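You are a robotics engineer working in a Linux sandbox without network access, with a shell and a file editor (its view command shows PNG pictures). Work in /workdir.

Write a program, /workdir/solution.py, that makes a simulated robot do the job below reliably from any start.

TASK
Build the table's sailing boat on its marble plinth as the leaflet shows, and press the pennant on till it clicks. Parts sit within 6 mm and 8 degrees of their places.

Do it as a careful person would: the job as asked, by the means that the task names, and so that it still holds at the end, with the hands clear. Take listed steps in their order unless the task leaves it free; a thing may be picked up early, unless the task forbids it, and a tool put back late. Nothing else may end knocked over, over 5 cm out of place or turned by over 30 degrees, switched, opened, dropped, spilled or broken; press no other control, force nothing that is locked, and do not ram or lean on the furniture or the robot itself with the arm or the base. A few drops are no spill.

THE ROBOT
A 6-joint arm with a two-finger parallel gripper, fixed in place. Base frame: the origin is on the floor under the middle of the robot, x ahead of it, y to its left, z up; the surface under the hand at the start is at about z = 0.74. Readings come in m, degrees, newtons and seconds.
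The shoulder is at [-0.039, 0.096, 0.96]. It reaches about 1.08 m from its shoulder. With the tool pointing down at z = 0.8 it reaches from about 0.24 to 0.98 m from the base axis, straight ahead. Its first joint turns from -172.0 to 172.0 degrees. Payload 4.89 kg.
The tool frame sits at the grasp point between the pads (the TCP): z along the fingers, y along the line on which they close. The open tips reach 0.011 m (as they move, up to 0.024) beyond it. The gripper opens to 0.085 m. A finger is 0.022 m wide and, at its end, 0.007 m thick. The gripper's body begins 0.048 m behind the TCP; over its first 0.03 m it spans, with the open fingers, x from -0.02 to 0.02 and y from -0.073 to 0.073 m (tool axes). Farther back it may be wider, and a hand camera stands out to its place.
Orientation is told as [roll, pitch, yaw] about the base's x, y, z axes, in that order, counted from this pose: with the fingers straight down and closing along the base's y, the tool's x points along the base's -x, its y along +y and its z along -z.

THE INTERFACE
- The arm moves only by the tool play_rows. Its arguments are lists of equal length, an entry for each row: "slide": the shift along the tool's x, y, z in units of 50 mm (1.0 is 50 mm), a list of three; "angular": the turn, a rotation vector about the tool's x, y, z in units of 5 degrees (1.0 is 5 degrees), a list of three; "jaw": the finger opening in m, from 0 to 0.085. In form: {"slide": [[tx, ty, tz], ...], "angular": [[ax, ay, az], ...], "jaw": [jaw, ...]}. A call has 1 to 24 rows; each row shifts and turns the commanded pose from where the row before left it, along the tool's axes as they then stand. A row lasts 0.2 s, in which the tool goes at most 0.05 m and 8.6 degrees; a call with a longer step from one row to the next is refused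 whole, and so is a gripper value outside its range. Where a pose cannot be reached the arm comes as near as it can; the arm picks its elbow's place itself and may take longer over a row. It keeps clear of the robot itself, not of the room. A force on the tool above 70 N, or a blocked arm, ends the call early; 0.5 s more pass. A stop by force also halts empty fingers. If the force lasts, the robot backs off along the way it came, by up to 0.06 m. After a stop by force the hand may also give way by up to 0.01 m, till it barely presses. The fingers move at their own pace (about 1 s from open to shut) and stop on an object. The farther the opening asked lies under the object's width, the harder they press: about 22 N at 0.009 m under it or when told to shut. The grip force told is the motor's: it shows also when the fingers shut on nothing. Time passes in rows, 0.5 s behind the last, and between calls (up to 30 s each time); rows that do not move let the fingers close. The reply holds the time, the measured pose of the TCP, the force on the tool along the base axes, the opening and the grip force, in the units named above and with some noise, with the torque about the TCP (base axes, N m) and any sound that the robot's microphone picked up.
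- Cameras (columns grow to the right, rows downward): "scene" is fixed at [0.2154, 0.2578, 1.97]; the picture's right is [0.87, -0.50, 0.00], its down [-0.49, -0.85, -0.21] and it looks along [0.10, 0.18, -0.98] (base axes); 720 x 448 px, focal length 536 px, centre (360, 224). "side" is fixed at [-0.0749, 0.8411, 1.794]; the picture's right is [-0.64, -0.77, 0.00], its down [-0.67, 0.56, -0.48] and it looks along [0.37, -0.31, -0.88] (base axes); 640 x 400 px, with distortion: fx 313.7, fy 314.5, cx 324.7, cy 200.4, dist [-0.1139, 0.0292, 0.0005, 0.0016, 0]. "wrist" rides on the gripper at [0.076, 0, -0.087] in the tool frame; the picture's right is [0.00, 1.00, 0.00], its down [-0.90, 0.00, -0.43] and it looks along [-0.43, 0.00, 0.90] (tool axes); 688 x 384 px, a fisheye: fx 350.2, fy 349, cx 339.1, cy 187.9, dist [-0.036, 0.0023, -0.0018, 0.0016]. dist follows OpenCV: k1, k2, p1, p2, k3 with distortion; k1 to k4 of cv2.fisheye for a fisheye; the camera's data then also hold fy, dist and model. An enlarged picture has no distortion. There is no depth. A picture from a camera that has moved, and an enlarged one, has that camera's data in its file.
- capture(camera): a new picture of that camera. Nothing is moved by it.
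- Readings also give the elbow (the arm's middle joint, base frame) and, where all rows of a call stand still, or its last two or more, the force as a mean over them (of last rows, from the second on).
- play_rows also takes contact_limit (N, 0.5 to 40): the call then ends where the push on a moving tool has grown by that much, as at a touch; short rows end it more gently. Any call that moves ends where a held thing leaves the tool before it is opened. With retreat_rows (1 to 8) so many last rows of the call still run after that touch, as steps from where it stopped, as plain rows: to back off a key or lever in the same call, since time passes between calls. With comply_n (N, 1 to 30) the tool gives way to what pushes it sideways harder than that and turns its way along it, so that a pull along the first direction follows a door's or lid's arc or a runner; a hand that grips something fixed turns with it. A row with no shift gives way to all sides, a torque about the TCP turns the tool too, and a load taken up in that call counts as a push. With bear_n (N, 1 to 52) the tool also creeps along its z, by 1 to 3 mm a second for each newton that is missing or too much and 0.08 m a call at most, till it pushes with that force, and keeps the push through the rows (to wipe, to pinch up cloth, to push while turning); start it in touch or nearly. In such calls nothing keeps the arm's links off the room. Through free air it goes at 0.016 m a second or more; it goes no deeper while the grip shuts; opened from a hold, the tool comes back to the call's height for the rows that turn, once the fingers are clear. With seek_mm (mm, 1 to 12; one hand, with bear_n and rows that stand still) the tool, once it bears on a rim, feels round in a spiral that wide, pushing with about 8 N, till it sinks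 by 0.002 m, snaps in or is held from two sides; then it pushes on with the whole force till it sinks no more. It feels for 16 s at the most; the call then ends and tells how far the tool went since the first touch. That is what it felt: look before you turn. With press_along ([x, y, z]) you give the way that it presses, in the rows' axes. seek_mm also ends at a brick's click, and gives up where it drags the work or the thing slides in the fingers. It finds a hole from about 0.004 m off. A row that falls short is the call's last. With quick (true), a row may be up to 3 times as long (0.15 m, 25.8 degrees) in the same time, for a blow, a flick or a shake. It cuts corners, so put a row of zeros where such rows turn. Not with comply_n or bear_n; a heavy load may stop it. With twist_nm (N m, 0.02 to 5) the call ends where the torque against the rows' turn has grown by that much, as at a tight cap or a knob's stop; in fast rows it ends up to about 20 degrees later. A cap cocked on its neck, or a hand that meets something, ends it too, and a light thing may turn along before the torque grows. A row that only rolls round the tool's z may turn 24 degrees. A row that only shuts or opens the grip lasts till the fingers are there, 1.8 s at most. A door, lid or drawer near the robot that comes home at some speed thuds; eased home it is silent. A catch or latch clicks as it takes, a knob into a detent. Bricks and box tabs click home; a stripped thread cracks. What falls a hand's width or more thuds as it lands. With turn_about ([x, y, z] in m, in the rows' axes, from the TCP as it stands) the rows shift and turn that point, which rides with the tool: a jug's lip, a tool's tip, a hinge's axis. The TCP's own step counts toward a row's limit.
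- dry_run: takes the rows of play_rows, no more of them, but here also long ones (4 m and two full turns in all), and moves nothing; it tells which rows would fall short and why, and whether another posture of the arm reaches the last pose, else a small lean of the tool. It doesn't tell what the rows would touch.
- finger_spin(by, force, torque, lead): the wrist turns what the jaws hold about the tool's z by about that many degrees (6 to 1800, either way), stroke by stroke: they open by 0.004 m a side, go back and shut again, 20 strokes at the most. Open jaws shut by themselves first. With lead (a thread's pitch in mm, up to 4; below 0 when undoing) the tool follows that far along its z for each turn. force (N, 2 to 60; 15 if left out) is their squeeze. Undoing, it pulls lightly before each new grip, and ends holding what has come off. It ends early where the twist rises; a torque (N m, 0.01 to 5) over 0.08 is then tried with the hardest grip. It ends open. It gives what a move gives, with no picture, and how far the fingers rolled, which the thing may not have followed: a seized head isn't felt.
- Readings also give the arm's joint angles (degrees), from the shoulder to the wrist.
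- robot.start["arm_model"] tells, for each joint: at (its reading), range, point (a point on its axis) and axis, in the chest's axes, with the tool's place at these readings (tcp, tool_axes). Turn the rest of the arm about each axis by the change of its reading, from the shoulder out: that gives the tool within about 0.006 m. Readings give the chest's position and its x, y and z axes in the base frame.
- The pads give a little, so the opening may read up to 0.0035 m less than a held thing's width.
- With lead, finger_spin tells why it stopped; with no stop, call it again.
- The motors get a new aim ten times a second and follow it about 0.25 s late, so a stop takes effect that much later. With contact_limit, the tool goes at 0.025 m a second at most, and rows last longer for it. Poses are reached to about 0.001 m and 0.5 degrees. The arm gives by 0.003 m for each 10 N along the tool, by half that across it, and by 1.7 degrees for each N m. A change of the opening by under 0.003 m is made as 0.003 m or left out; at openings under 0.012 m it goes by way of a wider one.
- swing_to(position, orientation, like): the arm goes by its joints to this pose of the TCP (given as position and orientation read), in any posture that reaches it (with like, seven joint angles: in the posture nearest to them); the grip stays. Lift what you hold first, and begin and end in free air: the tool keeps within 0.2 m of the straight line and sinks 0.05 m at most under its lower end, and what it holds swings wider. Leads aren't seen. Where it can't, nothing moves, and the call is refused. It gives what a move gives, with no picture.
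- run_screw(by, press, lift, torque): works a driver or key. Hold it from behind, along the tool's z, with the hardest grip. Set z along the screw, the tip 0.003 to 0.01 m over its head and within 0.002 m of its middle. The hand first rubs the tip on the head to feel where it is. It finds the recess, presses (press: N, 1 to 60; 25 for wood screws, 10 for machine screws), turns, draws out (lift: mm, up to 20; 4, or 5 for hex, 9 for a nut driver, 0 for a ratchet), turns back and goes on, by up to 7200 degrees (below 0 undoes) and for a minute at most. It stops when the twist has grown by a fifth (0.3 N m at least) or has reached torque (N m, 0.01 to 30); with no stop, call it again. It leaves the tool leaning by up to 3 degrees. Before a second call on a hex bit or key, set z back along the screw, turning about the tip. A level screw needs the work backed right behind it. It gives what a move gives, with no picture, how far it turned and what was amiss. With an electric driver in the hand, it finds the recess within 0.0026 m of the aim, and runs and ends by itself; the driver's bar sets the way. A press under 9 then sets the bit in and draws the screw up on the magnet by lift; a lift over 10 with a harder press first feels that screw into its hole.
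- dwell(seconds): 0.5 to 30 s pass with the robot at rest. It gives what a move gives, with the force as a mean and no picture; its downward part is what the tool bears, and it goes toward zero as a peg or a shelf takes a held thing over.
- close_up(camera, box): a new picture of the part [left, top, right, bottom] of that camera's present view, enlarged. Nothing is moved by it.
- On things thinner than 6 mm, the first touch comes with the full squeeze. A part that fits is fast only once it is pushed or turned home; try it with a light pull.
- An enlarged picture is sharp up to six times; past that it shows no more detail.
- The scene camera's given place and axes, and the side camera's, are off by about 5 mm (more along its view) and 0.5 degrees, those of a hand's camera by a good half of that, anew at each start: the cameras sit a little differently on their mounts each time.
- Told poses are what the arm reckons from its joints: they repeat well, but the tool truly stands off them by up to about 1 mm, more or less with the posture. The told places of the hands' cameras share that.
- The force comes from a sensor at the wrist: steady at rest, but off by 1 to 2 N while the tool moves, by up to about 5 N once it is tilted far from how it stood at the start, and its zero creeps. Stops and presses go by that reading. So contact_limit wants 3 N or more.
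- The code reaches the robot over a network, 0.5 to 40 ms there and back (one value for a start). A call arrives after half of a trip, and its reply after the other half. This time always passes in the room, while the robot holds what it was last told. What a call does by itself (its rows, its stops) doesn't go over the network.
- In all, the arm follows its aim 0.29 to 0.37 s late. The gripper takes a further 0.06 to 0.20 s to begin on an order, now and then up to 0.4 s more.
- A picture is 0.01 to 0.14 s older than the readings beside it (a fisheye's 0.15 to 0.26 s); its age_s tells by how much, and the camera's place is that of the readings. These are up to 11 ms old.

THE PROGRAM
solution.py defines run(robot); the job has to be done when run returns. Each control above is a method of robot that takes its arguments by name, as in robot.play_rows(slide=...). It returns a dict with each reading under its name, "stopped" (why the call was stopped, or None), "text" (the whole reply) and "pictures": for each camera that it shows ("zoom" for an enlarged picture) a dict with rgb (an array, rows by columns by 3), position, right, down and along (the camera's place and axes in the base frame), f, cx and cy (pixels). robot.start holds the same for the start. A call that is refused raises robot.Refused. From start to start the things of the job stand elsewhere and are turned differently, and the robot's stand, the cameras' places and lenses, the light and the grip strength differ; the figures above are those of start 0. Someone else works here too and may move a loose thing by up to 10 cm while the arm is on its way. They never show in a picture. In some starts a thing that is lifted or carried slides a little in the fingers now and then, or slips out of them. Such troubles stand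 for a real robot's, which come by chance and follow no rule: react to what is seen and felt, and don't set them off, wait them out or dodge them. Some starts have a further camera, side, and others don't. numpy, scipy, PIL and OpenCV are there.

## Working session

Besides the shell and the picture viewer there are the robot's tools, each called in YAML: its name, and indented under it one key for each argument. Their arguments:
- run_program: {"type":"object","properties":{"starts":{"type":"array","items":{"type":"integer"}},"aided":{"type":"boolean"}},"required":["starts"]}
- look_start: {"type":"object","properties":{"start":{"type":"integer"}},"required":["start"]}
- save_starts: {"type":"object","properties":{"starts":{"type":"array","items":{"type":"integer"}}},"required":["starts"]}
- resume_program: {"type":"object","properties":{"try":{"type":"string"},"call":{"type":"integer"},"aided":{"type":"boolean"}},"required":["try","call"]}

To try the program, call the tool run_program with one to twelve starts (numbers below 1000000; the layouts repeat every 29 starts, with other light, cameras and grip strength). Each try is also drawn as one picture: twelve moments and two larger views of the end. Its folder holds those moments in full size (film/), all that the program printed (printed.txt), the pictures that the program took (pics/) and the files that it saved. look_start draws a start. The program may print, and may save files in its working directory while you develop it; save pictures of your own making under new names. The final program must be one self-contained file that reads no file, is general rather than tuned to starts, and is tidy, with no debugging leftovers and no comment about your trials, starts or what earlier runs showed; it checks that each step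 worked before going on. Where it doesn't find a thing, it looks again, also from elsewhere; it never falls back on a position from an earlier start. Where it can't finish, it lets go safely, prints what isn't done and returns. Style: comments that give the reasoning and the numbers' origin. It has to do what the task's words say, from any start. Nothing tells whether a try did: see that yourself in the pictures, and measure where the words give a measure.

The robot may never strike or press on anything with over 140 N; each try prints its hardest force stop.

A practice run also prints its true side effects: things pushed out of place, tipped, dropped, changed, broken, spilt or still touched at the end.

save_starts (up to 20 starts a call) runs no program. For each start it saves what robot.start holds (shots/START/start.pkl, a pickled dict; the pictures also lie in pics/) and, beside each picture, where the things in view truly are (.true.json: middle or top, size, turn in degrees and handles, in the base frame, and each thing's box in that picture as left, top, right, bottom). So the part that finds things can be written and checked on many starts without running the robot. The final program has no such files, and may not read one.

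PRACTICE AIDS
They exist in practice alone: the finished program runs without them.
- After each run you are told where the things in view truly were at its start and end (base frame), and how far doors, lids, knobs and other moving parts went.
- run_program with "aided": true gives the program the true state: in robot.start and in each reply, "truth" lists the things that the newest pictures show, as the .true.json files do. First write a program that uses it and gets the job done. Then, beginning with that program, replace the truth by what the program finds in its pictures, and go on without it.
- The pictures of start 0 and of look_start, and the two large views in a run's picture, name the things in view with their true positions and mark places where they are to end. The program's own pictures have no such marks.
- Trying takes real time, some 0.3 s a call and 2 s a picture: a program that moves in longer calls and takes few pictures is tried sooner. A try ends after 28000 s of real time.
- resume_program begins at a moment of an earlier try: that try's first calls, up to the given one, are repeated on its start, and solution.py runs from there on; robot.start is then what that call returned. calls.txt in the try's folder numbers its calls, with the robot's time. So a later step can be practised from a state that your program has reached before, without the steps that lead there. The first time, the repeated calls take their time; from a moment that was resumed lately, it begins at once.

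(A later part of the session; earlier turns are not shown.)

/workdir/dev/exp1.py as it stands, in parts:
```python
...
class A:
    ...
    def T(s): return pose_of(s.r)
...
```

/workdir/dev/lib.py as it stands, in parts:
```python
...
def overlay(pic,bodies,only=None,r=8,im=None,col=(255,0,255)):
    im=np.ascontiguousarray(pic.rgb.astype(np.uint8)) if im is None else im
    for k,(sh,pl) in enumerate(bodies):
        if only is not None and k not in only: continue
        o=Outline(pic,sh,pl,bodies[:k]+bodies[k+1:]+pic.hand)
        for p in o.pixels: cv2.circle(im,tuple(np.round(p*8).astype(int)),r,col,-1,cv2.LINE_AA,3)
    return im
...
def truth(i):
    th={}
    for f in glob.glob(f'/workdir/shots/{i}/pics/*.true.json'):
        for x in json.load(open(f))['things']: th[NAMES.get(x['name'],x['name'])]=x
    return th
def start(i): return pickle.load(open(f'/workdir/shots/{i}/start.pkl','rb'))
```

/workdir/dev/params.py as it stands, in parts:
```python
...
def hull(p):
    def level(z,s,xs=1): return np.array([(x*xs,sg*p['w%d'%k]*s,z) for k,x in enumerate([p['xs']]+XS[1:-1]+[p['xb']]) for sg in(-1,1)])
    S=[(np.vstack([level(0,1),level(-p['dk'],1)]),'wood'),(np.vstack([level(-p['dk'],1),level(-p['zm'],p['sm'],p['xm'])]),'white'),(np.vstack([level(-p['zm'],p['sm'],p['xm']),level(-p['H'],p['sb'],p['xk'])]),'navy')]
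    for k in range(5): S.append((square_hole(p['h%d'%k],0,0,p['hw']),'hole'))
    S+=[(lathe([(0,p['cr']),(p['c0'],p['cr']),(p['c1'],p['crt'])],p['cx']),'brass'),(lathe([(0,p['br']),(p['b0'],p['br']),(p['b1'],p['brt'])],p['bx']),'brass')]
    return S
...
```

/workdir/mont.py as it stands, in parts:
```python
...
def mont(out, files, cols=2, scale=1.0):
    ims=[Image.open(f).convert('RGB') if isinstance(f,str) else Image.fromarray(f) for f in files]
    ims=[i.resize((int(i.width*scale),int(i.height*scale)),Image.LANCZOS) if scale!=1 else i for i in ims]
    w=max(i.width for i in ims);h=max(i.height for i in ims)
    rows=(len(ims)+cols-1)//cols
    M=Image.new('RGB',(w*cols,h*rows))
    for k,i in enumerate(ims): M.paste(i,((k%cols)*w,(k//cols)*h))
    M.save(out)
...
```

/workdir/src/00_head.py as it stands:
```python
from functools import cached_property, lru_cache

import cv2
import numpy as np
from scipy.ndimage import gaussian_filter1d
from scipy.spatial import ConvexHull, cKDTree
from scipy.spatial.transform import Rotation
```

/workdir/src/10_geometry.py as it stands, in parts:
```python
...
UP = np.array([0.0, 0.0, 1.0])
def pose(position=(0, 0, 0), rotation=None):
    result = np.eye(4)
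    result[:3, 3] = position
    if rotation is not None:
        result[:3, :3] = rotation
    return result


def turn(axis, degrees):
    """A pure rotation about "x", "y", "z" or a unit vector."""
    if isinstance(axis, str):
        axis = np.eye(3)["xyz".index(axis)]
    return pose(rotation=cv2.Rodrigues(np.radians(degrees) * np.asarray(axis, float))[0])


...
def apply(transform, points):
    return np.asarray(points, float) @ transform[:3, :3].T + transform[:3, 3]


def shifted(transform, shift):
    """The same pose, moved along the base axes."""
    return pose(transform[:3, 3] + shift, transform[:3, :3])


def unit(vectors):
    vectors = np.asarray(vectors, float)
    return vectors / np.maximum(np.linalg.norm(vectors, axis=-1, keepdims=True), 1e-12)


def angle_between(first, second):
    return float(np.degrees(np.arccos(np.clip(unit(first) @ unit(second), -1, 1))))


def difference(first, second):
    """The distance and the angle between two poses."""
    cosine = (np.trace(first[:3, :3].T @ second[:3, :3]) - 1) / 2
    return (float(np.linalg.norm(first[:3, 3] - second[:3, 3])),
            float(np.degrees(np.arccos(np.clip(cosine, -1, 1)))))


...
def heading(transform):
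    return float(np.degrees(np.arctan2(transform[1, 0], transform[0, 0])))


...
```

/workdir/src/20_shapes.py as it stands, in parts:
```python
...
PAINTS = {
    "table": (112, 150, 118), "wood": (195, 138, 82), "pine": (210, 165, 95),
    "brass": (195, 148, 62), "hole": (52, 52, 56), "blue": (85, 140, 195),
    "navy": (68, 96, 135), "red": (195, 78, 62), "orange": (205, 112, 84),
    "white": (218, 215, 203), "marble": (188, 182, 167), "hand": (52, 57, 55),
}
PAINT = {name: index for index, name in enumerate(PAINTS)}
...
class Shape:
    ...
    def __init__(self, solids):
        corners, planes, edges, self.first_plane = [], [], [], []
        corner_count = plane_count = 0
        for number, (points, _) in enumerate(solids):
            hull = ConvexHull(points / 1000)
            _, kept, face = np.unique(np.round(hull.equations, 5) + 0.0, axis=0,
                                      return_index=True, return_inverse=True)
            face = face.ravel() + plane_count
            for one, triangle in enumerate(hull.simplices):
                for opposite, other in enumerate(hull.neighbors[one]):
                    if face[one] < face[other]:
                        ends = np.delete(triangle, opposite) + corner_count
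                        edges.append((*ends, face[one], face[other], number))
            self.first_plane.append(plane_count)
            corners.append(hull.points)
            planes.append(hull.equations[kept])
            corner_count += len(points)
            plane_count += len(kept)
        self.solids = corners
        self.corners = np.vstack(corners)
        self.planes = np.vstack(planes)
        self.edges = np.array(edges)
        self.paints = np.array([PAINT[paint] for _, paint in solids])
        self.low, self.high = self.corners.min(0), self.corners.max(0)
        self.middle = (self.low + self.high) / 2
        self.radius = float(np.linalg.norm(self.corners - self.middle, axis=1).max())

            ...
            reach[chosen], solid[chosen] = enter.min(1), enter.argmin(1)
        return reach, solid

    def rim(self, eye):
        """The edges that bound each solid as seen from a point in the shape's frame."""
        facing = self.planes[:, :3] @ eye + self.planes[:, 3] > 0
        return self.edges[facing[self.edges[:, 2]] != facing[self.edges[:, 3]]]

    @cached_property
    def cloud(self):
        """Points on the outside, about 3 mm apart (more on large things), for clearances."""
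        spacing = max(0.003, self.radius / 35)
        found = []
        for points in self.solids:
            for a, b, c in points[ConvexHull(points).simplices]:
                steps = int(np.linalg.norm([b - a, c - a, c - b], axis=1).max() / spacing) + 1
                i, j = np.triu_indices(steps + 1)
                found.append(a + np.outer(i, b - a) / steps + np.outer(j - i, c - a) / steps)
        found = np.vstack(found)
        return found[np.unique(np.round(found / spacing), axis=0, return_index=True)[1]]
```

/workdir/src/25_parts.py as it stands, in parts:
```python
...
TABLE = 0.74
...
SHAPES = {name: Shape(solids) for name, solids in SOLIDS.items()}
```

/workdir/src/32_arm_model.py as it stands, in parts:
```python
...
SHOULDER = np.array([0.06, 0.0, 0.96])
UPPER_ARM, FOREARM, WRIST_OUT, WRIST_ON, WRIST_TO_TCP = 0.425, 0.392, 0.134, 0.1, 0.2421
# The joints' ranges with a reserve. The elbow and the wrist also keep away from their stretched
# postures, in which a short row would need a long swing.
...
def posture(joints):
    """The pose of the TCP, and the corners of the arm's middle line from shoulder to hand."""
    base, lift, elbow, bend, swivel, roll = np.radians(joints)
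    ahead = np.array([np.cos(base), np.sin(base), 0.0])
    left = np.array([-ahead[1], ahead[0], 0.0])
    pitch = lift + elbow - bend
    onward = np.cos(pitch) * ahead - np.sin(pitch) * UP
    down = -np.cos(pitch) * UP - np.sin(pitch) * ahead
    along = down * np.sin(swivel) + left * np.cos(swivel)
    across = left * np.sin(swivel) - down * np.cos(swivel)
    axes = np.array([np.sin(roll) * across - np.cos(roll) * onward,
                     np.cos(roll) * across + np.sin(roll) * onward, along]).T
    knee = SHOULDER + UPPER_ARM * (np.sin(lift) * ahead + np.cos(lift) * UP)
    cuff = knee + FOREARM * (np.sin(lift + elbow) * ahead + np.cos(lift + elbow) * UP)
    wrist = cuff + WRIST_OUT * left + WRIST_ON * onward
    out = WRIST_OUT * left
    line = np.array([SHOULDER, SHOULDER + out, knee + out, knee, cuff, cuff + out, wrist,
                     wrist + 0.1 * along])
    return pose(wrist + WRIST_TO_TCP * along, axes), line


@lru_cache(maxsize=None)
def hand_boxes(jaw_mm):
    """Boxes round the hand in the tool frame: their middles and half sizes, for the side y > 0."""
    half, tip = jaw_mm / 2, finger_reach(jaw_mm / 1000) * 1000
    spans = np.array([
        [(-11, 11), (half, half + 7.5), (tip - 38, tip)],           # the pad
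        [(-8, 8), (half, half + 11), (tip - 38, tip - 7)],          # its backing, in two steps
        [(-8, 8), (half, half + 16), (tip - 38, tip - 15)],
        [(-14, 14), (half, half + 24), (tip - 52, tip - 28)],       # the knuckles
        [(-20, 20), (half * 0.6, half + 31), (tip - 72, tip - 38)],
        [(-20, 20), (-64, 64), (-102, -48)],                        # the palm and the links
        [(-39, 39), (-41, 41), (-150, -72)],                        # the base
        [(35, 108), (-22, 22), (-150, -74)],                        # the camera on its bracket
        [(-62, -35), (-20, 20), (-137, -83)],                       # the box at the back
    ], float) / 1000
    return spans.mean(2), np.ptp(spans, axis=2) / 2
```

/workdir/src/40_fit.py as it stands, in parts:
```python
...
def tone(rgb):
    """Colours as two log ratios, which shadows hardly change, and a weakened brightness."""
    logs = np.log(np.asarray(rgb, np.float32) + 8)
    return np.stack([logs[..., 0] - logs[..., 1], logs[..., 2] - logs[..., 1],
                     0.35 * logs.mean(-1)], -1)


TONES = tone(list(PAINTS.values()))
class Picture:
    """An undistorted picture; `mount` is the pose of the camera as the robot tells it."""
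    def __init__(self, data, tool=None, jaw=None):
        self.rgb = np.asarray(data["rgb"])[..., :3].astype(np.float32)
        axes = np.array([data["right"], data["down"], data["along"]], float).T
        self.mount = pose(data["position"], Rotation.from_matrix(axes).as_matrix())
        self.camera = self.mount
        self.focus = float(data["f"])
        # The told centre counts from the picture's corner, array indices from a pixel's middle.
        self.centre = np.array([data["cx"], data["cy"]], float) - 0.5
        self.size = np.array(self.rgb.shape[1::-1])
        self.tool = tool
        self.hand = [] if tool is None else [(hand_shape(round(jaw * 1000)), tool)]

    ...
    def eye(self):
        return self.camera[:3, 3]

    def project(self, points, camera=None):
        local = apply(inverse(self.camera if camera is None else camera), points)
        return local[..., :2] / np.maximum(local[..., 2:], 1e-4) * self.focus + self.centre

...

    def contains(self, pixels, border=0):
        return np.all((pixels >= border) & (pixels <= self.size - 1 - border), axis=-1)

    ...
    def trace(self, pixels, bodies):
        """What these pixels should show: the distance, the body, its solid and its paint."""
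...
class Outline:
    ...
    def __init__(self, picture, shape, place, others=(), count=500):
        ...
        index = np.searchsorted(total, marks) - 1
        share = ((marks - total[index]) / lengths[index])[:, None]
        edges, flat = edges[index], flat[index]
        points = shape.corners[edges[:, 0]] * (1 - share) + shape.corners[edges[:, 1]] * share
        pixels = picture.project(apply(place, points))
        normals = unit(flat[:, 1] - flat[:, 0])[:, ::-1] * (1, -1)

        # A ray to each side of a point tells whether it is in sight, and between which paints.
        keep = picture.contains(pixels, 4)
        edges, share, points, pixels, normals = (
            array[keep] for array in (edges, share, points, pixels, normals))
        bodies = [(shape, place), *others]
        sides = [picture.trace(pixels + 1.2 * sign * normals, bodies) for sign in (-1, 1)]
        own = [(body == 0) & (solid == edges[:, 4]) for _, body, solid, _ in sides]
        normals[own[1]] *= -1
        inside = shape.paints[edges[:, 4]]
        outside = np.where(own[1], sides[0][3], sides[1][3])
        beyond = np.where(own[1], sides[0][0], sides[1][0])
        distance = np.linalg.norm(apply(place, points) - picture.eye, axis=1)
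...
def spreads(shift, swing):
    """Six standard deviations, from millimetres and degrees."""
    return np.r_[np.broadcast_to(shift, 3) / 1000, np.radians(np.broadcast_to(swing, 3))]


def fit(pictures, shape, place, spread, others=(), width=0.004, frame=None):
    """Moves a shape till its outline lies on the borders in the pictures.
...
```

View /workdir/v/a.png

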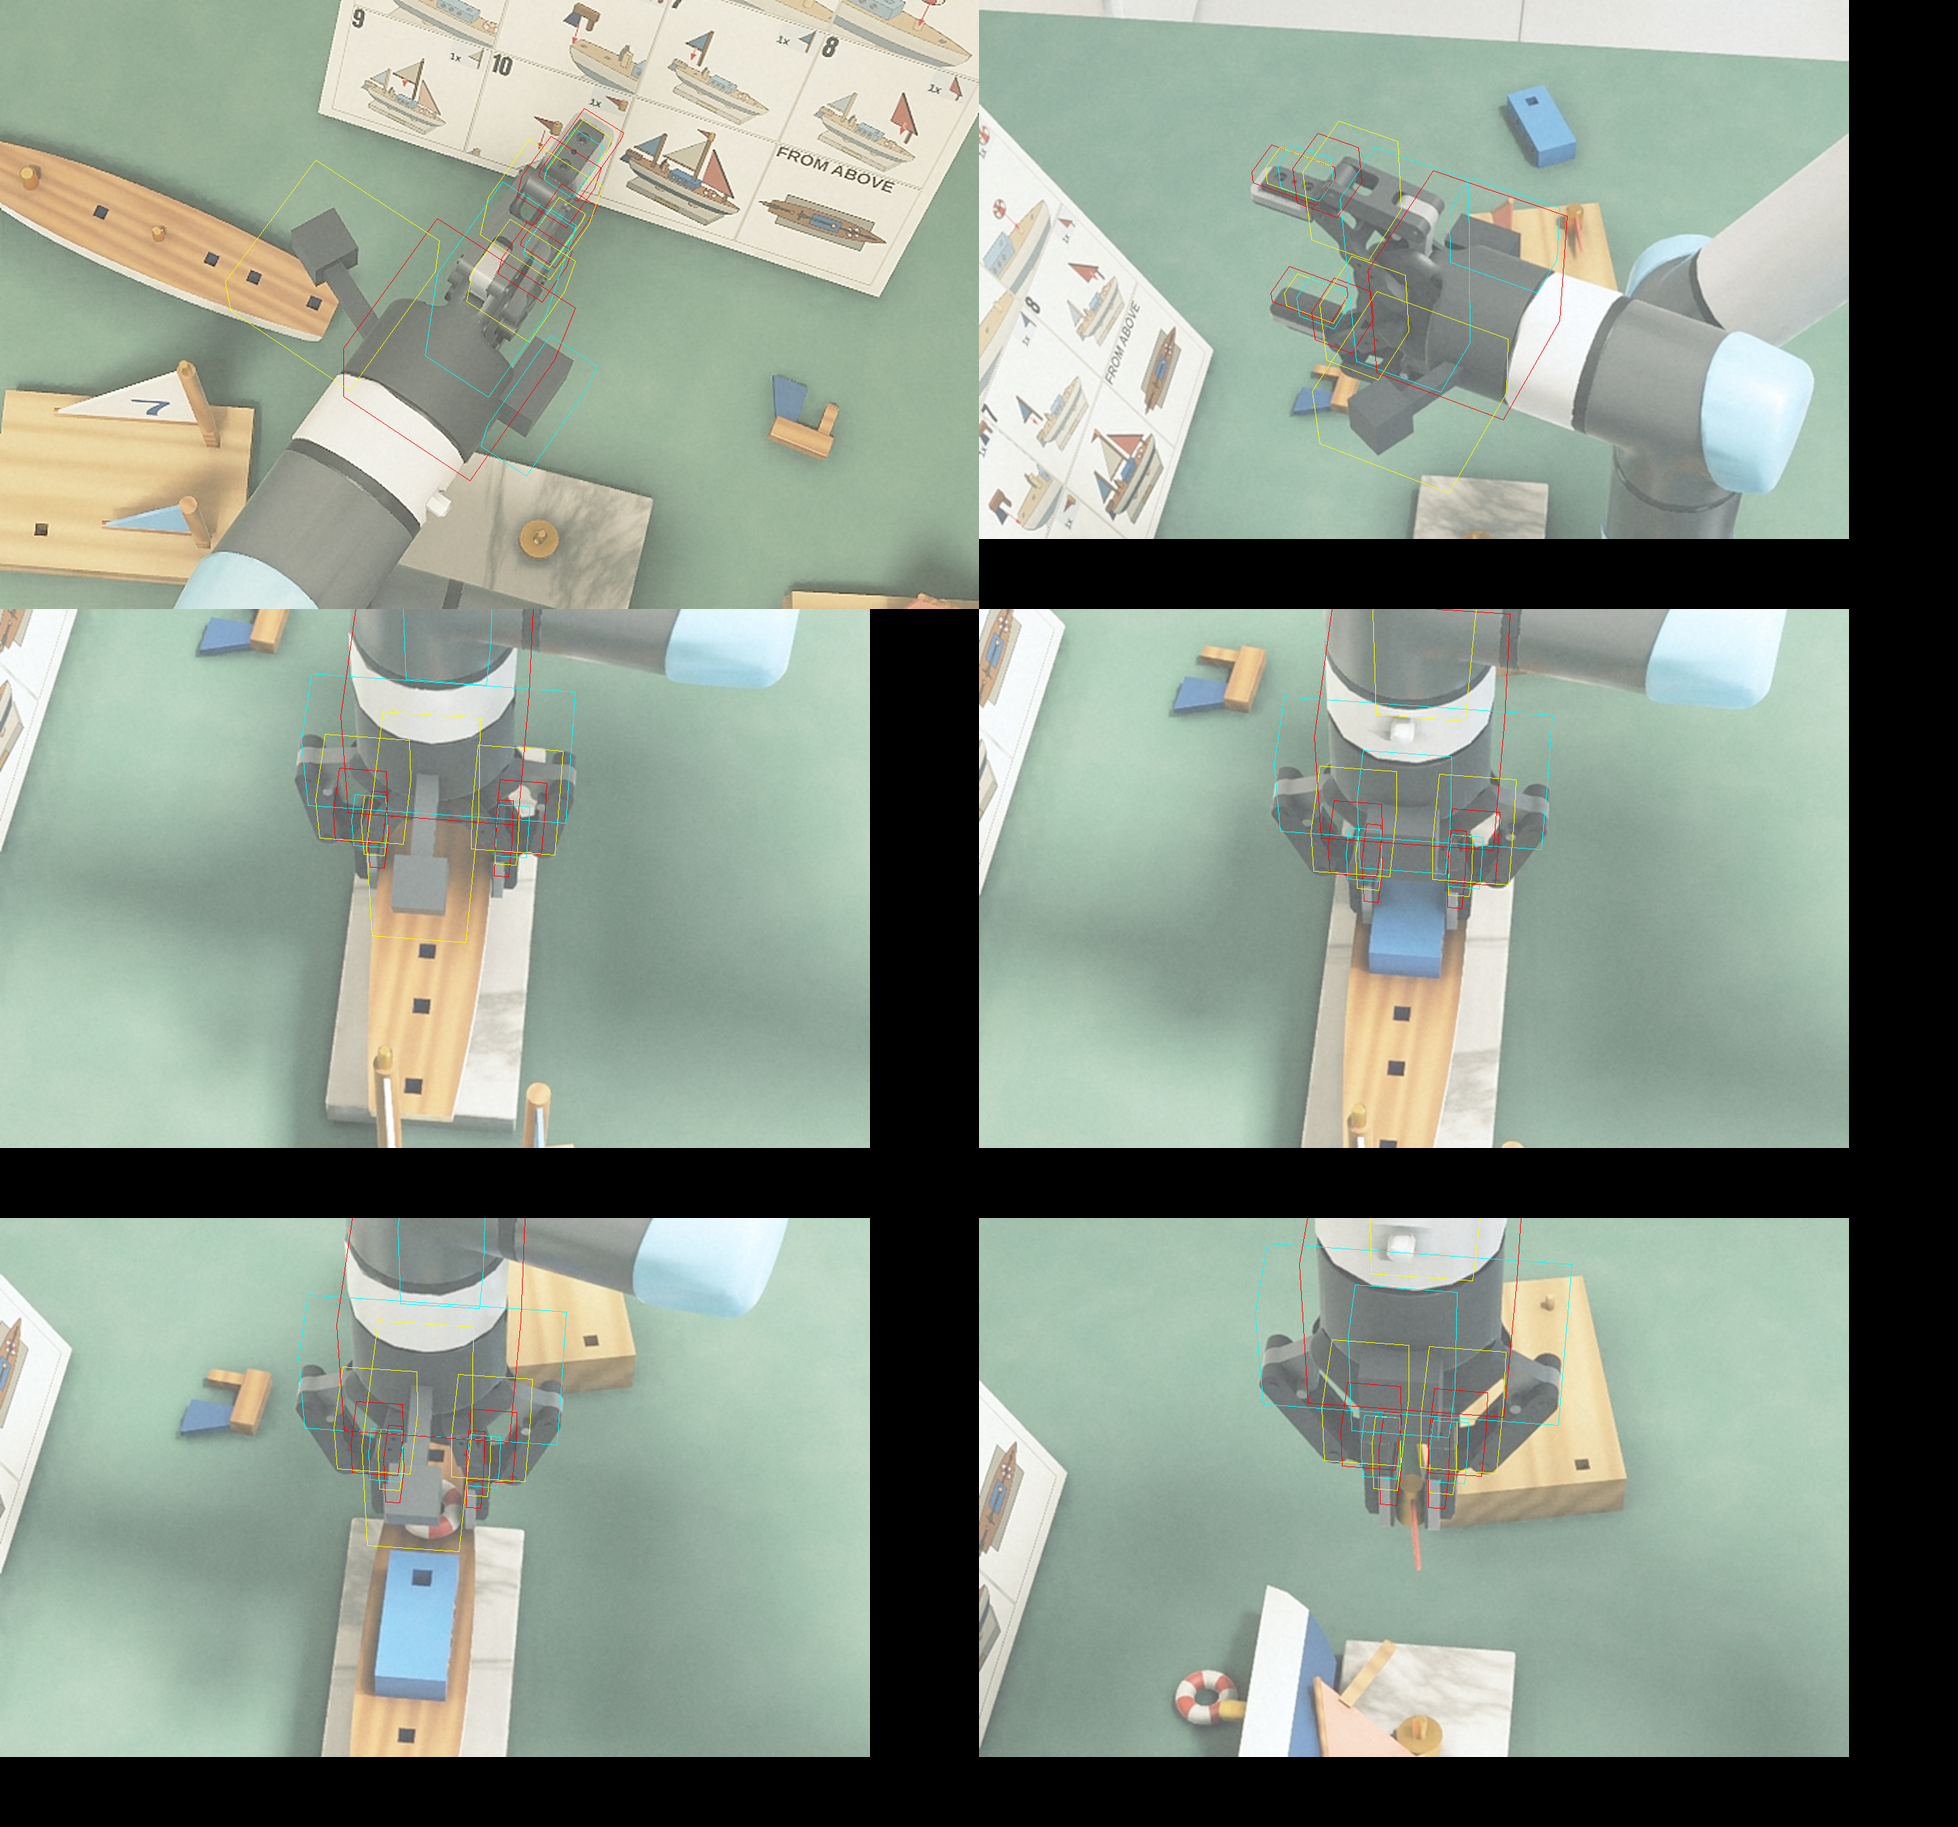

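```bash
cd /workdir && python - <<'E'
s=open('/workdir/src/32_arm_model.py').read()
old=s[s.index("        [(-39, 39), (-41, 41), (-150, -72)]"):s.index("    ], float) / 1000")]
s=s.replace(old,'''        [(60, 104), (-17, 17), (-122, -77)],                        # the camera
        [(30, 75), (-8, 8), (-146, -100)],                          # its bracket
        [(-58, -30), (-18, 18), (-137, -83)],                       # the box at the back
''')
s=s.replace('''    line = np.array([SHOULDER, SHOULDER + out, knee + out, knee, cuff, cuff + out, wrist,
                     wrist + 0.1 * along])
''','''    line = np.array([SHOULDER, SHOULDER + out, knee + out, knee, cuff, cuff + out, wrist,
                     wrist + 0.135 * along])
''')
s=s.replace('''@lru_cache(maxsize=None)
def hand_boxes''','''def arm_balls(line):
    """The arm as balls along its middle line: their middles and radii, from shoulder to hand."""
    link = np.repeat(np.arange(len(LINK_BALLS)), LINK_BALLS)
    share = np.concatenate([np.linspace(0, 1, count) for count in LINK_BALLS])[:, None]
    return line[link] * (1 - share) + line[link + 1] * share, LINK_RADII[link]


@lru_cache(maxsize=None)
def hand_boxes''')
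s=s.replace('''# The joints' ranges''','''LINK_RADII = np.array([0.085, 0.07, 0.075, 0.055, 0.06, 0.06, 0.044])     # read off pictures
LINK_BALLS = (3, 10, 3, 12, 5, 4, 7)
# The joints' ranges''')
open('/workdir/src/32_arm_model.py','w').write(s)

s=open('/workdir/src/20_shapes.py').read()
s=s.replace('''        self.solids = corners
''','''        self.solids = corners
        self.first_corner = np.cumsum([0] + [len(points) for points in corners[:-1]])
''')
s=s.replace('''        corner_count = plane_count = 0
''','''        volumes = []
        corner_count = plane_count = 0
''')
s=s.replace('''            planes.append(hull.equations[kept])
''','''            planes.append(hull.equations[kept])
            volumes.append(hull.volume)
''')
s=s.replace('''        self.radius = float(''','''        self.balance = np.average([points.mean(0) for points in corners], 0, volumes)
        self.radius = float(''')
s=s.replace('''    @cached_property
    def cloud''','''    def on_floor(self, rotation):
        """The pose with this turn in which the shape rests on z = 0, its middle over the origin."""
        x, y, _ = apply(rotation, self.middle)
        return shifted(rotation, (-x, -y, -apply(rotation, self.corners)[:, 2].min()))

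    def resting(self, down):
        """How the shape comes to rest when the given side is down: with its weight lowest."""
        faces = ConvexHull(self.corners).equations
        faces = faces[faces[:, :3] @ unit(down) > np.cos(np.radians(20))]
        return self.on_floor(tipping(faces[np.argmax(faces @ np.r_[self.balance, 1]), :3], -UP))

    @cached_property
    def cloud''')
open('/workdir/src/20_shapes.py','w').write(s)

s=open('/workdir/src/10_geometry.py').read()
s=s.replace('''def difference(''','''def tipping(start, end):
    """The least rotation that takes one direction to another."""
    axis = np.cross(start, end)
    return turn(unit(axis) if np.linalg.norm(axis) > 1e-9 else "x", angle_between(start, end))


def difference(''')
open('/workdir/src/10_geometry.py','w').write(s)

s=open('/workdir/src/25_parts.py').read()
s=s.rstrip()+'''

# The sides that a thing can lie on; the most usual one comes first.
BOTTOM, TOP, PORT, STARBOARD, BOW, STERN = -UP, UP, (0, 1, 0), (0, -1, 0), (1, 0, 0), (-1, 0, 0)
DOWN_SIDES = {
    "hull": [BOTTOM, (0, 1, -0.2), (0, -1, -0.2), TOP],
    "cabin": [BOTTOM, TOP, PORT, STARBOARD],
    "wheel": [BOW, STERN, PORT, STARBOARD],
    "rudder": [PORT, STARBOARD, (0.2, 0, -1), TOP, BOW],
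    "mizzen": [PORT, STARBOARD], "jib": [PORT, STARBOARD], "main sail": [PORT, STARBOARD],
    "pennant": [BOTTOM, TOP, (-0.2, 1, 0), (-0.2, -1, 0)],
}
RESTS = {name: [shape.resting(side) for side in DOWN_SIDES.get(name, [BOTTOM])]
         for name, shape in SHAPES.items()}


'''
open('/workdir/src/25_parts.py','w').write(s)

s=open('/workdir/src/40_fit.py').read()
s=s.replace('''        self.hand = [] if''','''        self.hidden = np.zeros(self.rgb.shape[:2], bool)
        self.hand = [] if''')
s=s.replace('''    def project(self, points, camera=None):''','''    @cached_property
    def green(self):
        """The pixels that show the table's cloth."""
        tones = tone(cv2.blur(self.rgb, (3, 3)))
        return (tones[..., 0] < -0.08) & (tones[..., 1] < 0.02) & (tones[..., :2].sum(-1) < -0.25)

    def reduced(self, scale):
        """The same picture with fewer pixels, and with its colour cast judged by the cloth."""
        small = copy.copy(self)
        small.rgb = cv2.resize(self.rgb, None, fx=scale, fy=scale, interpolation=cv2.INTER_AREA)
        small.size = np.array(small.rgb.shape[1::-1])
        small.hidden = cv2.resize(self.hidden.astype(np.float32), small.size,
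                                  interpolation=cv2.INTER_AREA) > 0
        small.focus, small.centre = self.focus * scale, (self.centre + 0.5) * scale - 0.5
        if self.green.mean() > 0.03:
            small.rgb *= PAINTS["table"] / np.median(self.rgb[self.green][::10], axis=0)
        return small

    def project(self, points, camera=None):''')
s=s.replace('''    def contains(self''','''    def at_height(self, pixels, height):
        """Where the rays through these pixels meet a level plane."""
        rays = self.rays(pixels)
        return self.eye + rays * (height - self.eye[2]) / np.minimum(rays[:, 2:], -1e-3)

    def contains(self''')
s=s.replace('''        keep = picture.contains(pixels, 4)
''','''        keep = picture.contains(pixels, 4)
        keep[keep] = ~picture.hidden[tuple(pixels[keep].astype(int).T[::-1])]
''')
open('/workdir/src/40_fit.py','w').write(s)
s=open('/workdir/src/00_head.py').read()
s="import copy\n"+s
open('/workdir/src/00_head.py','w').write(s)
E
cat > src/45_search.py <<'E'
# --------------------------------------------------------------------------- searching

TONE_SPREAD = np.array([0.16, 0.2, 0.2])      # how much a paint's tone varies with the light


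class Evidence:
    """How much better each paint explains each pixel than the things that are known already."""

    def __init__(self, picture, shape, known, distance):
        # About 22 pixels to the shape's radius show its form and keep the search quick.
        self.picture = picture.reduced(min(1.0, 22 * distance / picture.focus / shape.radius))
        self.shape = shape
        columns, rows = self.picture.size
        pixels = np.indices((columns, rows)).T.reshape(-1, 2)
        bodies = [*known, *picture.hand]
        _, body, _, paint = self.picture.trace(pixels, bodies)
        paint = paint.reshape(rows, columns)
        # Nothing is read from the hand, nor from the leaflet, whose drawings show the very parts.
        unread = [k for k, (other, _) in enumerate(bodies) if other is SHAPES["leaflet"]]
        blind = np.isin(body, unread).reshape(rows, columns) | (paint == PAINT["hand"])
        self.seen = ~(grown(blind, 1) | self.picture.hidden)

        tones = tone(self.picture.rgb)
        match = np.array([np.exp(-0.5 * np.sum(((tones - one) / TONE_SPREAD) ** 2, -1) ** 0.7)
                          for one in TONES], np.float32)
        # A known thing's border may lie a pixel or two off, so its paint counts a little farther.
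        expected = np.max([match[k] * grown(paint == k, 2 if k else 0) for k in np.unique(paint)], 0)
        expected = np.maximum(expected, match[0])
        self.gain = (match - expected) * self.seen
        self.strange = np.maximum(self.gain[:-1].max(0), 0)

    def stencil(self, place, zoom=2):
        """The paints that the shape shows at a place (-1 for none), and the first pixel's place."""
        shape = self.shape
        points = apply(place, shape.corners)
        pixels = self.picture.project(points)
        first = np.floor(pixels.min(0)).astype(int) - 4
        size = np.minimum(np.ceil(pixels.max(0)).astype(int) + 5 - first, 400)
        canvas = np.zeros(size[::-1] * zoom, np.uint8)
        corners = np.split(((pixels - first) * zoom * 8).clip(0, 1e5).astype(np.int32),
                           shape.first_corner[1:])
        for k in np.argsort(np.maximum.reduceat(points[:, 2], shape.first_corner)):     # top last
            cv2.fillConvexPoly(canvas, cv2.convexHull(corners[k]), int(shape.paints[k]) + 1, shift=3)
        return canvas[::zoom, ::zoom].astype(int) - 1, first

    def scores(self, place, reach):
        """The score for each shift of the shape by up to `reach` pixels, and the pixels it shows.

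        A pixel counts for the shape if its paint explains it. Unexplained pixels close round the
        shape count against it, since it then covers only a piece of something else.
        """
        paints, first = self.stencil(place)
        covered = paints >= 0
        layers = [(self.gain[k], paints == k) for k in np.unique(paints[covered])]
        layers.append((self.strange, -0.7 * (grown(covered, 3) & ~grown(covered, 1))))
        first, size = first - reach, np.array(paints.shape[::-1]) + 2 * reach
        total = sum(cv2.matchTemplate(window(layer, first, size), mask.astype(np.float32),
                                      cv2.TM_CCORR) for layer, mask in layers)
        return total, np.sum(covered & (window(self.seen, first + reach, size - 2 * reach) > 0))

    def presence(self, place, reach=1):
        """The mean score of the shape's visible pixels: about 0.4 where it is, below 0 elsewhere."""
        total, count = self.scores(place, reach)
        return float(total.max()) / (count + 5)

    def spots(self, count=6):
        """The pixels round which most of the shape's paints are found."""
        found = np.maximum(self.gain[np.unique(self.shape.paints)].max(0), 0)
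        radius = self.shape.radius * self.picture.focus / (self.picture.eye[2] - TABLE)
        found = cv2.GaussianBlur(found, (0, 0), radius / 2.5)
        peaks = []
        for _ in range(count):
            pixel = cv2.minMaxLoc(found)[3]
            peaks.append(pixel)
            cv2.circle(found, pixel, int(radius) + 1, 0, -1)
        return np.array(peaks)

    def search(self, spot, rests, reach, step=10):
        """Tries the shape near a spot on its support, lying in each way and at each heading.

        Returns (score, place) pairs, the best first.
        """
        picture, found = self.picture, []
        reach = int(reach * picture.focus / np.linalg.norm(spot - picture.eye)) + 2
        for rest in rests:
            for yaw in range(0, 360, step):
                place = pose(spot) @ turn("z", yaw) @ rest
                _, score, _, shift = cv2.minMaxLoc(self.scores(place, reach)[0])
                middle = apply(place, self.shape.middle)
                moved = picture.at_height([picture.project(middle) + shift - reach], middle[2])[0]
                found.append((score, shifted(place, moved - middle)))
        return sorted(found, key=lambda pair: -pair[0])


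def grown(mask, pixels):
    return cv2.dilate(mask.astype(np.uint8), np.ones((2 * pixels + 1,) * 2, np.uint8)) > 0


def window(image, first, size):
    """A piece of an image, with zeros where it lies outside."""
    shift = np.array([[1, 0, -first[0]], [0, 1, -first[1]]], np.float32)
    return cv2.warpAffine(image.astype(np.float32, copy=False), shift, tuple(map(int, size)),
                          flags=cv2.INTER_NEAREST)


def arm_mask(picture, joints, jaw):
    """The pixels of a fixed camera's picture that the robot may hide."""
    tool, line = posture(joints)
    middles, radii = arm_balls(line)
    boxes, halves = hand_boxes(round(jaw * 1000))
    column = SHOULDER - np.outer(np.arange(0, 0.3, 0.1), UP)
    middles = np.vstack([middles, column, apply(tool, boxes), apply(tool, boxes * (1, -1, 1))])
    radii = np.r_[radii, [0.1] * len(column), np.tile(np.minimum(np.linalg.norm(halves, axis=1), 0.05), 2)]
    mask = np.zeros(picture.hidden.shape, np.uint8)
    for middle, radius in zip(middles, radii):
        away = middle - picture.eye
        depth = away @ picture.camera[:3, 2]
        if depth > 0.1:       # a ball looks larger toward the picture's edge
            size = (radius + 0.01) * picture.focus * np.linalg.norm(away) / depth ** 2
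            cv2.circle(mask, tuple(map(int, picture.project(middle))), int(size), 1, -1)
    return mask > 0


def table_outline(picture):
    """The corners of the cloth as far as a fixed camera's picture shows it."""
    green = cv2.morphologyEx((picture.green & ~picture.hidden).astype(np.uint8), cv2.MORPH_OPEN,
                             np.ones((5, 5), np.uint8))
    _, labels, sizes, _ = cv2.connectedComponentsWithStats(green)
    large = 1 + np.flatnonzero(sizes[1:, cv2.CC_STAT_AREA] > 0.15 * sizes[1:, cv2.CC_STAT_AREA].max())
    return cv2.convexHull(cv2.findNonZero(np.isin(labels, large).astype(np.uint8)))[:, 0]


E
cat > dev/t3.py <<'E'
from lib import *
def q6(s): return np.delete(s['joint angles'],2)
ims=[]
for i in map(int,sys.argv[1:]):
    s=start(i); th=truth(i); p=Picture(s['pictures']['scene']); p.hidden=arm_mask(p,q6(s),.085); arm=p.hidden.copy()
    tb=table_outline(p); m=np.zeros(p.hidden.shape,np.uint8); cv2.fillConvexPoly(m,tb,1); p.hidden|=m==0
    known=[]; out=[]; t0=time.time()
    for name in ('leaflet','hull','plinth','sail block','fittings block','cabin','lifebuoy','rudder','wheel'):
        sh=SHAPES[name]; ev=Evidence(p,sh,known,p.eye[2]-TABLE); res=[]
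        for px in ev.spots(6 if sh.radius<.1 else 3):
            spot=ev.picture.at_height([px],TABLE+RESTS[name][0][2,3]*0+min(sh.high[2]-sh.low[2],.02)*.5 if name!='leaflet' else .85)[0]; spot[2]=TABLE
            res.append(ev.search(spot,RESTS[name][:3 if name=='rudder' else 1],sh.radius*.6,15)[0])
        res.sort(key=lambda r:-r[0]); pl=res[0][1]
        if sh.radius>.1:
            spot=apply(pl,sh.middle); spot[2]=TABLE; pl=ev.search(spot,RESTS[name][:1],sh.radius*.2,5)[0][1]
            pl,q=fit([p],sh,pl,spreads((10,10,.1),(.01,.01,5)),known,.012)
        else: q=0
        known.append((sh,pl)); c=apply(pl,sh.middle)
        t=th.get(name); e=np.linalg.norm(c[:2]-t['centre'][:2])*1e3 if t else -1
        if 'block' in name: e=min([np.linalg.norm(c[:2]-th[n]['centre'][:2])*1e3 for n in th if 'block' in n]+[999])
        out.append('%s e%.0f p%.2f q%.2f r%.1f'%(name[:4],e,ev.presence(pl),q,res[0][0]/max(1,res[1][0])))
    print(i,'%.1fs'%(time.time()-t0),' | '.join(out),flush=True)
    im=p.rgb.astype(np.uint8); im[p.hidden]//=2; ims.append(overlay(p,known,im=im,r=4))
mont('/workdir/v/a.png',ims,3,.9)
E
cd dev && python t3.py 0 1 2 3 4 5 6 7 8 9 10 11
```

```text
0 3.0s leaf e-1 p0.46 q0.66 r1.7 | hull e6 p0.58 q0.82 r125.9 | plin e5 p0.34 q0.83 r7.1 | sail e546 p0.56 q0.87 r1.9 | fitt e7 p0.42 q0.67 r130.2 | cabi e3 p0.43 q0.00 r1.9 | life e7 p0.26 q0.00 r1.0 | rudd e4 p0.32 q0.00 r1.0 | whee e7 p0.30 q0.00 r1.0
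1 3.0s leaf e-1 p0.50 q0.73 r1.4 | hull e6 p0.56 q0.83 r5.2 | plin e7 p0.45 q0.93 r4.4 | sail e558 p0.57 q0.77 r1.5 | fitt e7 p0.46 q0.67 r1.1 | cabi e6 p0.39 q0.00 r2.2 | life e8 p0.26 q0.00 r63.8 | rudd e8 p0.27 q0.00 r1.0 | whee e377 p0.05 q0.00 r1.6
2 2.9s leaf e-1 p0.41 q0.67 r1.6 | hull e3 p0.56 q0.74 r118.6 | plin e-1 p0.38 q0.93 r258.6 | sail e4 p0.61 q0.75 r1.0 | fitt e603 p0.47 q0.77 r1.5 | cabi e5 p0.01 q0.00 r2.0 | life e4 p0.21 q0.00 r1.0 | rudd e683 p0.23 q0.00 r1.0 | whee e807 p0.02 q0.00 r2.3
3 2.9s leaf e-1 p0.46 q0.81 r1.6 | hull e5 p0.53 q0.81 r119.8 | plin e6 p0.41 q0.94 r1.6 | sail e539 p0.56 q0.70 r1.7 | fitt e147 p-0.52 q0.01 r-281.0 | cabi e10 p0.37 q0.00 r1.2 | life e210 p-0.08 q0.00 r-6.8 | rudd e9 p0.23 q0.00 r1.0 | whee e471 p-0.04 q0.00 r-6.1
4 2.8s leaf e-1 p0.34 q0.69 r1.1 | hull e13 p0.55 q0.72 r4.8 | plin e12 p0.37 q0.93 r2.5 | sail e12 p0.43 q0.68 r1.1 | fitt e513 p0.41 q0.74 r1.9 | cabi e14 p0.26 q0.00 r1.1 | life e14 p0.21 q0.00 r1.0 | rudd e13 p0.18 q0.00 r1.0 | whee e13 p0.11 q0.00 r1.2
5 3.0s leaf e-1 p0.47 q0.69 r1.2 | hull e17 p0.58 q0.81 r138.0 | plin e-1 p0.44 q0.94 r2.8 | sail e17 p0.59 q0.72 r1.2 | fitt e494 p0.44 q0.60 r3.0 | cabi e19 p0.32 q0.00 r1.0 | life e17 p0.22 q0.00 r41.7 | rudd e20 p0.31 q0.00 r1.0 | whee e19 p0.33 q0.00 r1.3
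6 3.1s leaf e-1 p0.45 q0.78 r1.9 | hull e2 p0.52 q0.81 r143.9 | plin e2 p0.44 q0.95 r1.6 | sail e620 p0.55 q0.63 r1.4 | fitt e10 p0.38 q0.42 r1.3 | cabi e4 p0.28 q0.00 r2.8 | life e1 p0.20 q0.00 r29.2 | rudd e2 p0.31 q0.00 r1.0 | whee e3 p0.33 q0.00 r1.0
7 3.1s leaf e-1 p0.39 q0.77 r1.6 | hull e12 p0.51 q0.82 r30.4 | plin e11 p0.39 q0.84 r2.0 | sail e12 p0.59 q0.86 r1.3 | fitt e573 p0.43 q0.81 r1.6 | cabi e11 p0.10 q0.00 r1.1 | life e11 p0.19 q0.00 r7.7 | rudd e14 p0.30 q0.00 r1.0 | whee e11 p0.23 q0.00 r1.1
8 3.7s leaf e-1 p0.27 q0.59 r1.6 | hull e9 p0.31 q0.76 r80.4 | plin e9 p0.24 q0.46 r17.8 | sail e999 p0.49 q0.64 r2.1 | fitt e999 p0.22 q0.42 r1.5 | cabi e7 p0.18 q0.00 r1.1 | life e9 p0.20 q0.00 r1.0 | rudd e432 p0.10 q0.00 r1.6 | whee e10 p0.11 q0.00 r1.1
9 4.0s leaf e-1 p0.44 q0.86 r1.0 | hull e9 p0.55 q0.84 r174.3 | plin e10 p0.43 q0.91 r3.9 | sail e565 p0.44 q0.80 r1.6 | fitt e7 p0.50 q0.89 r1.9 | cabi e8 p0.39 q0.00 r1.9 | life e9 p0.26 q0.00 r1.0 | rudd e8 p0.34 q0.00 r1.0 | whee e13 p0.32 q0.00 r1.4
10 4.1s leaf e-1 p0.38 q0.78 r1.7 | hull e8 p0.41 q0.79 r108.8 | plin e6 p0.35 q0.66 r5.8 | sail e574 p0.49 q0.87 r1.8 | fitt e4 p0.40 q0.54 r2.5 | cabi e7 p0.30 q0.00 r1.0 | life e4 p0.25 q0.00 r15.0 | rudd e2 p0.18 q0.00 r1.0 | whee e8 p0.20 q0.00 r4.9
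11 3.7s leaf e-1 p0.27 q0.47 r1.3 | hull e17 p0.56 q0.57 r164.1 | plin e-1 p0.40 q0.94 r280.3 | sail e999 p0.58 q0.86 r1.2 | fitt e999 p0.47 q0.79 r2.4 | cabi e16 p0.40 q0.00 r1.7 | life e20 p0.23 q0.00 r1.0 | rudd e16 p0.29 q0.00 r1.9 | whee e20 p0.27 q0.00 r1.6
```

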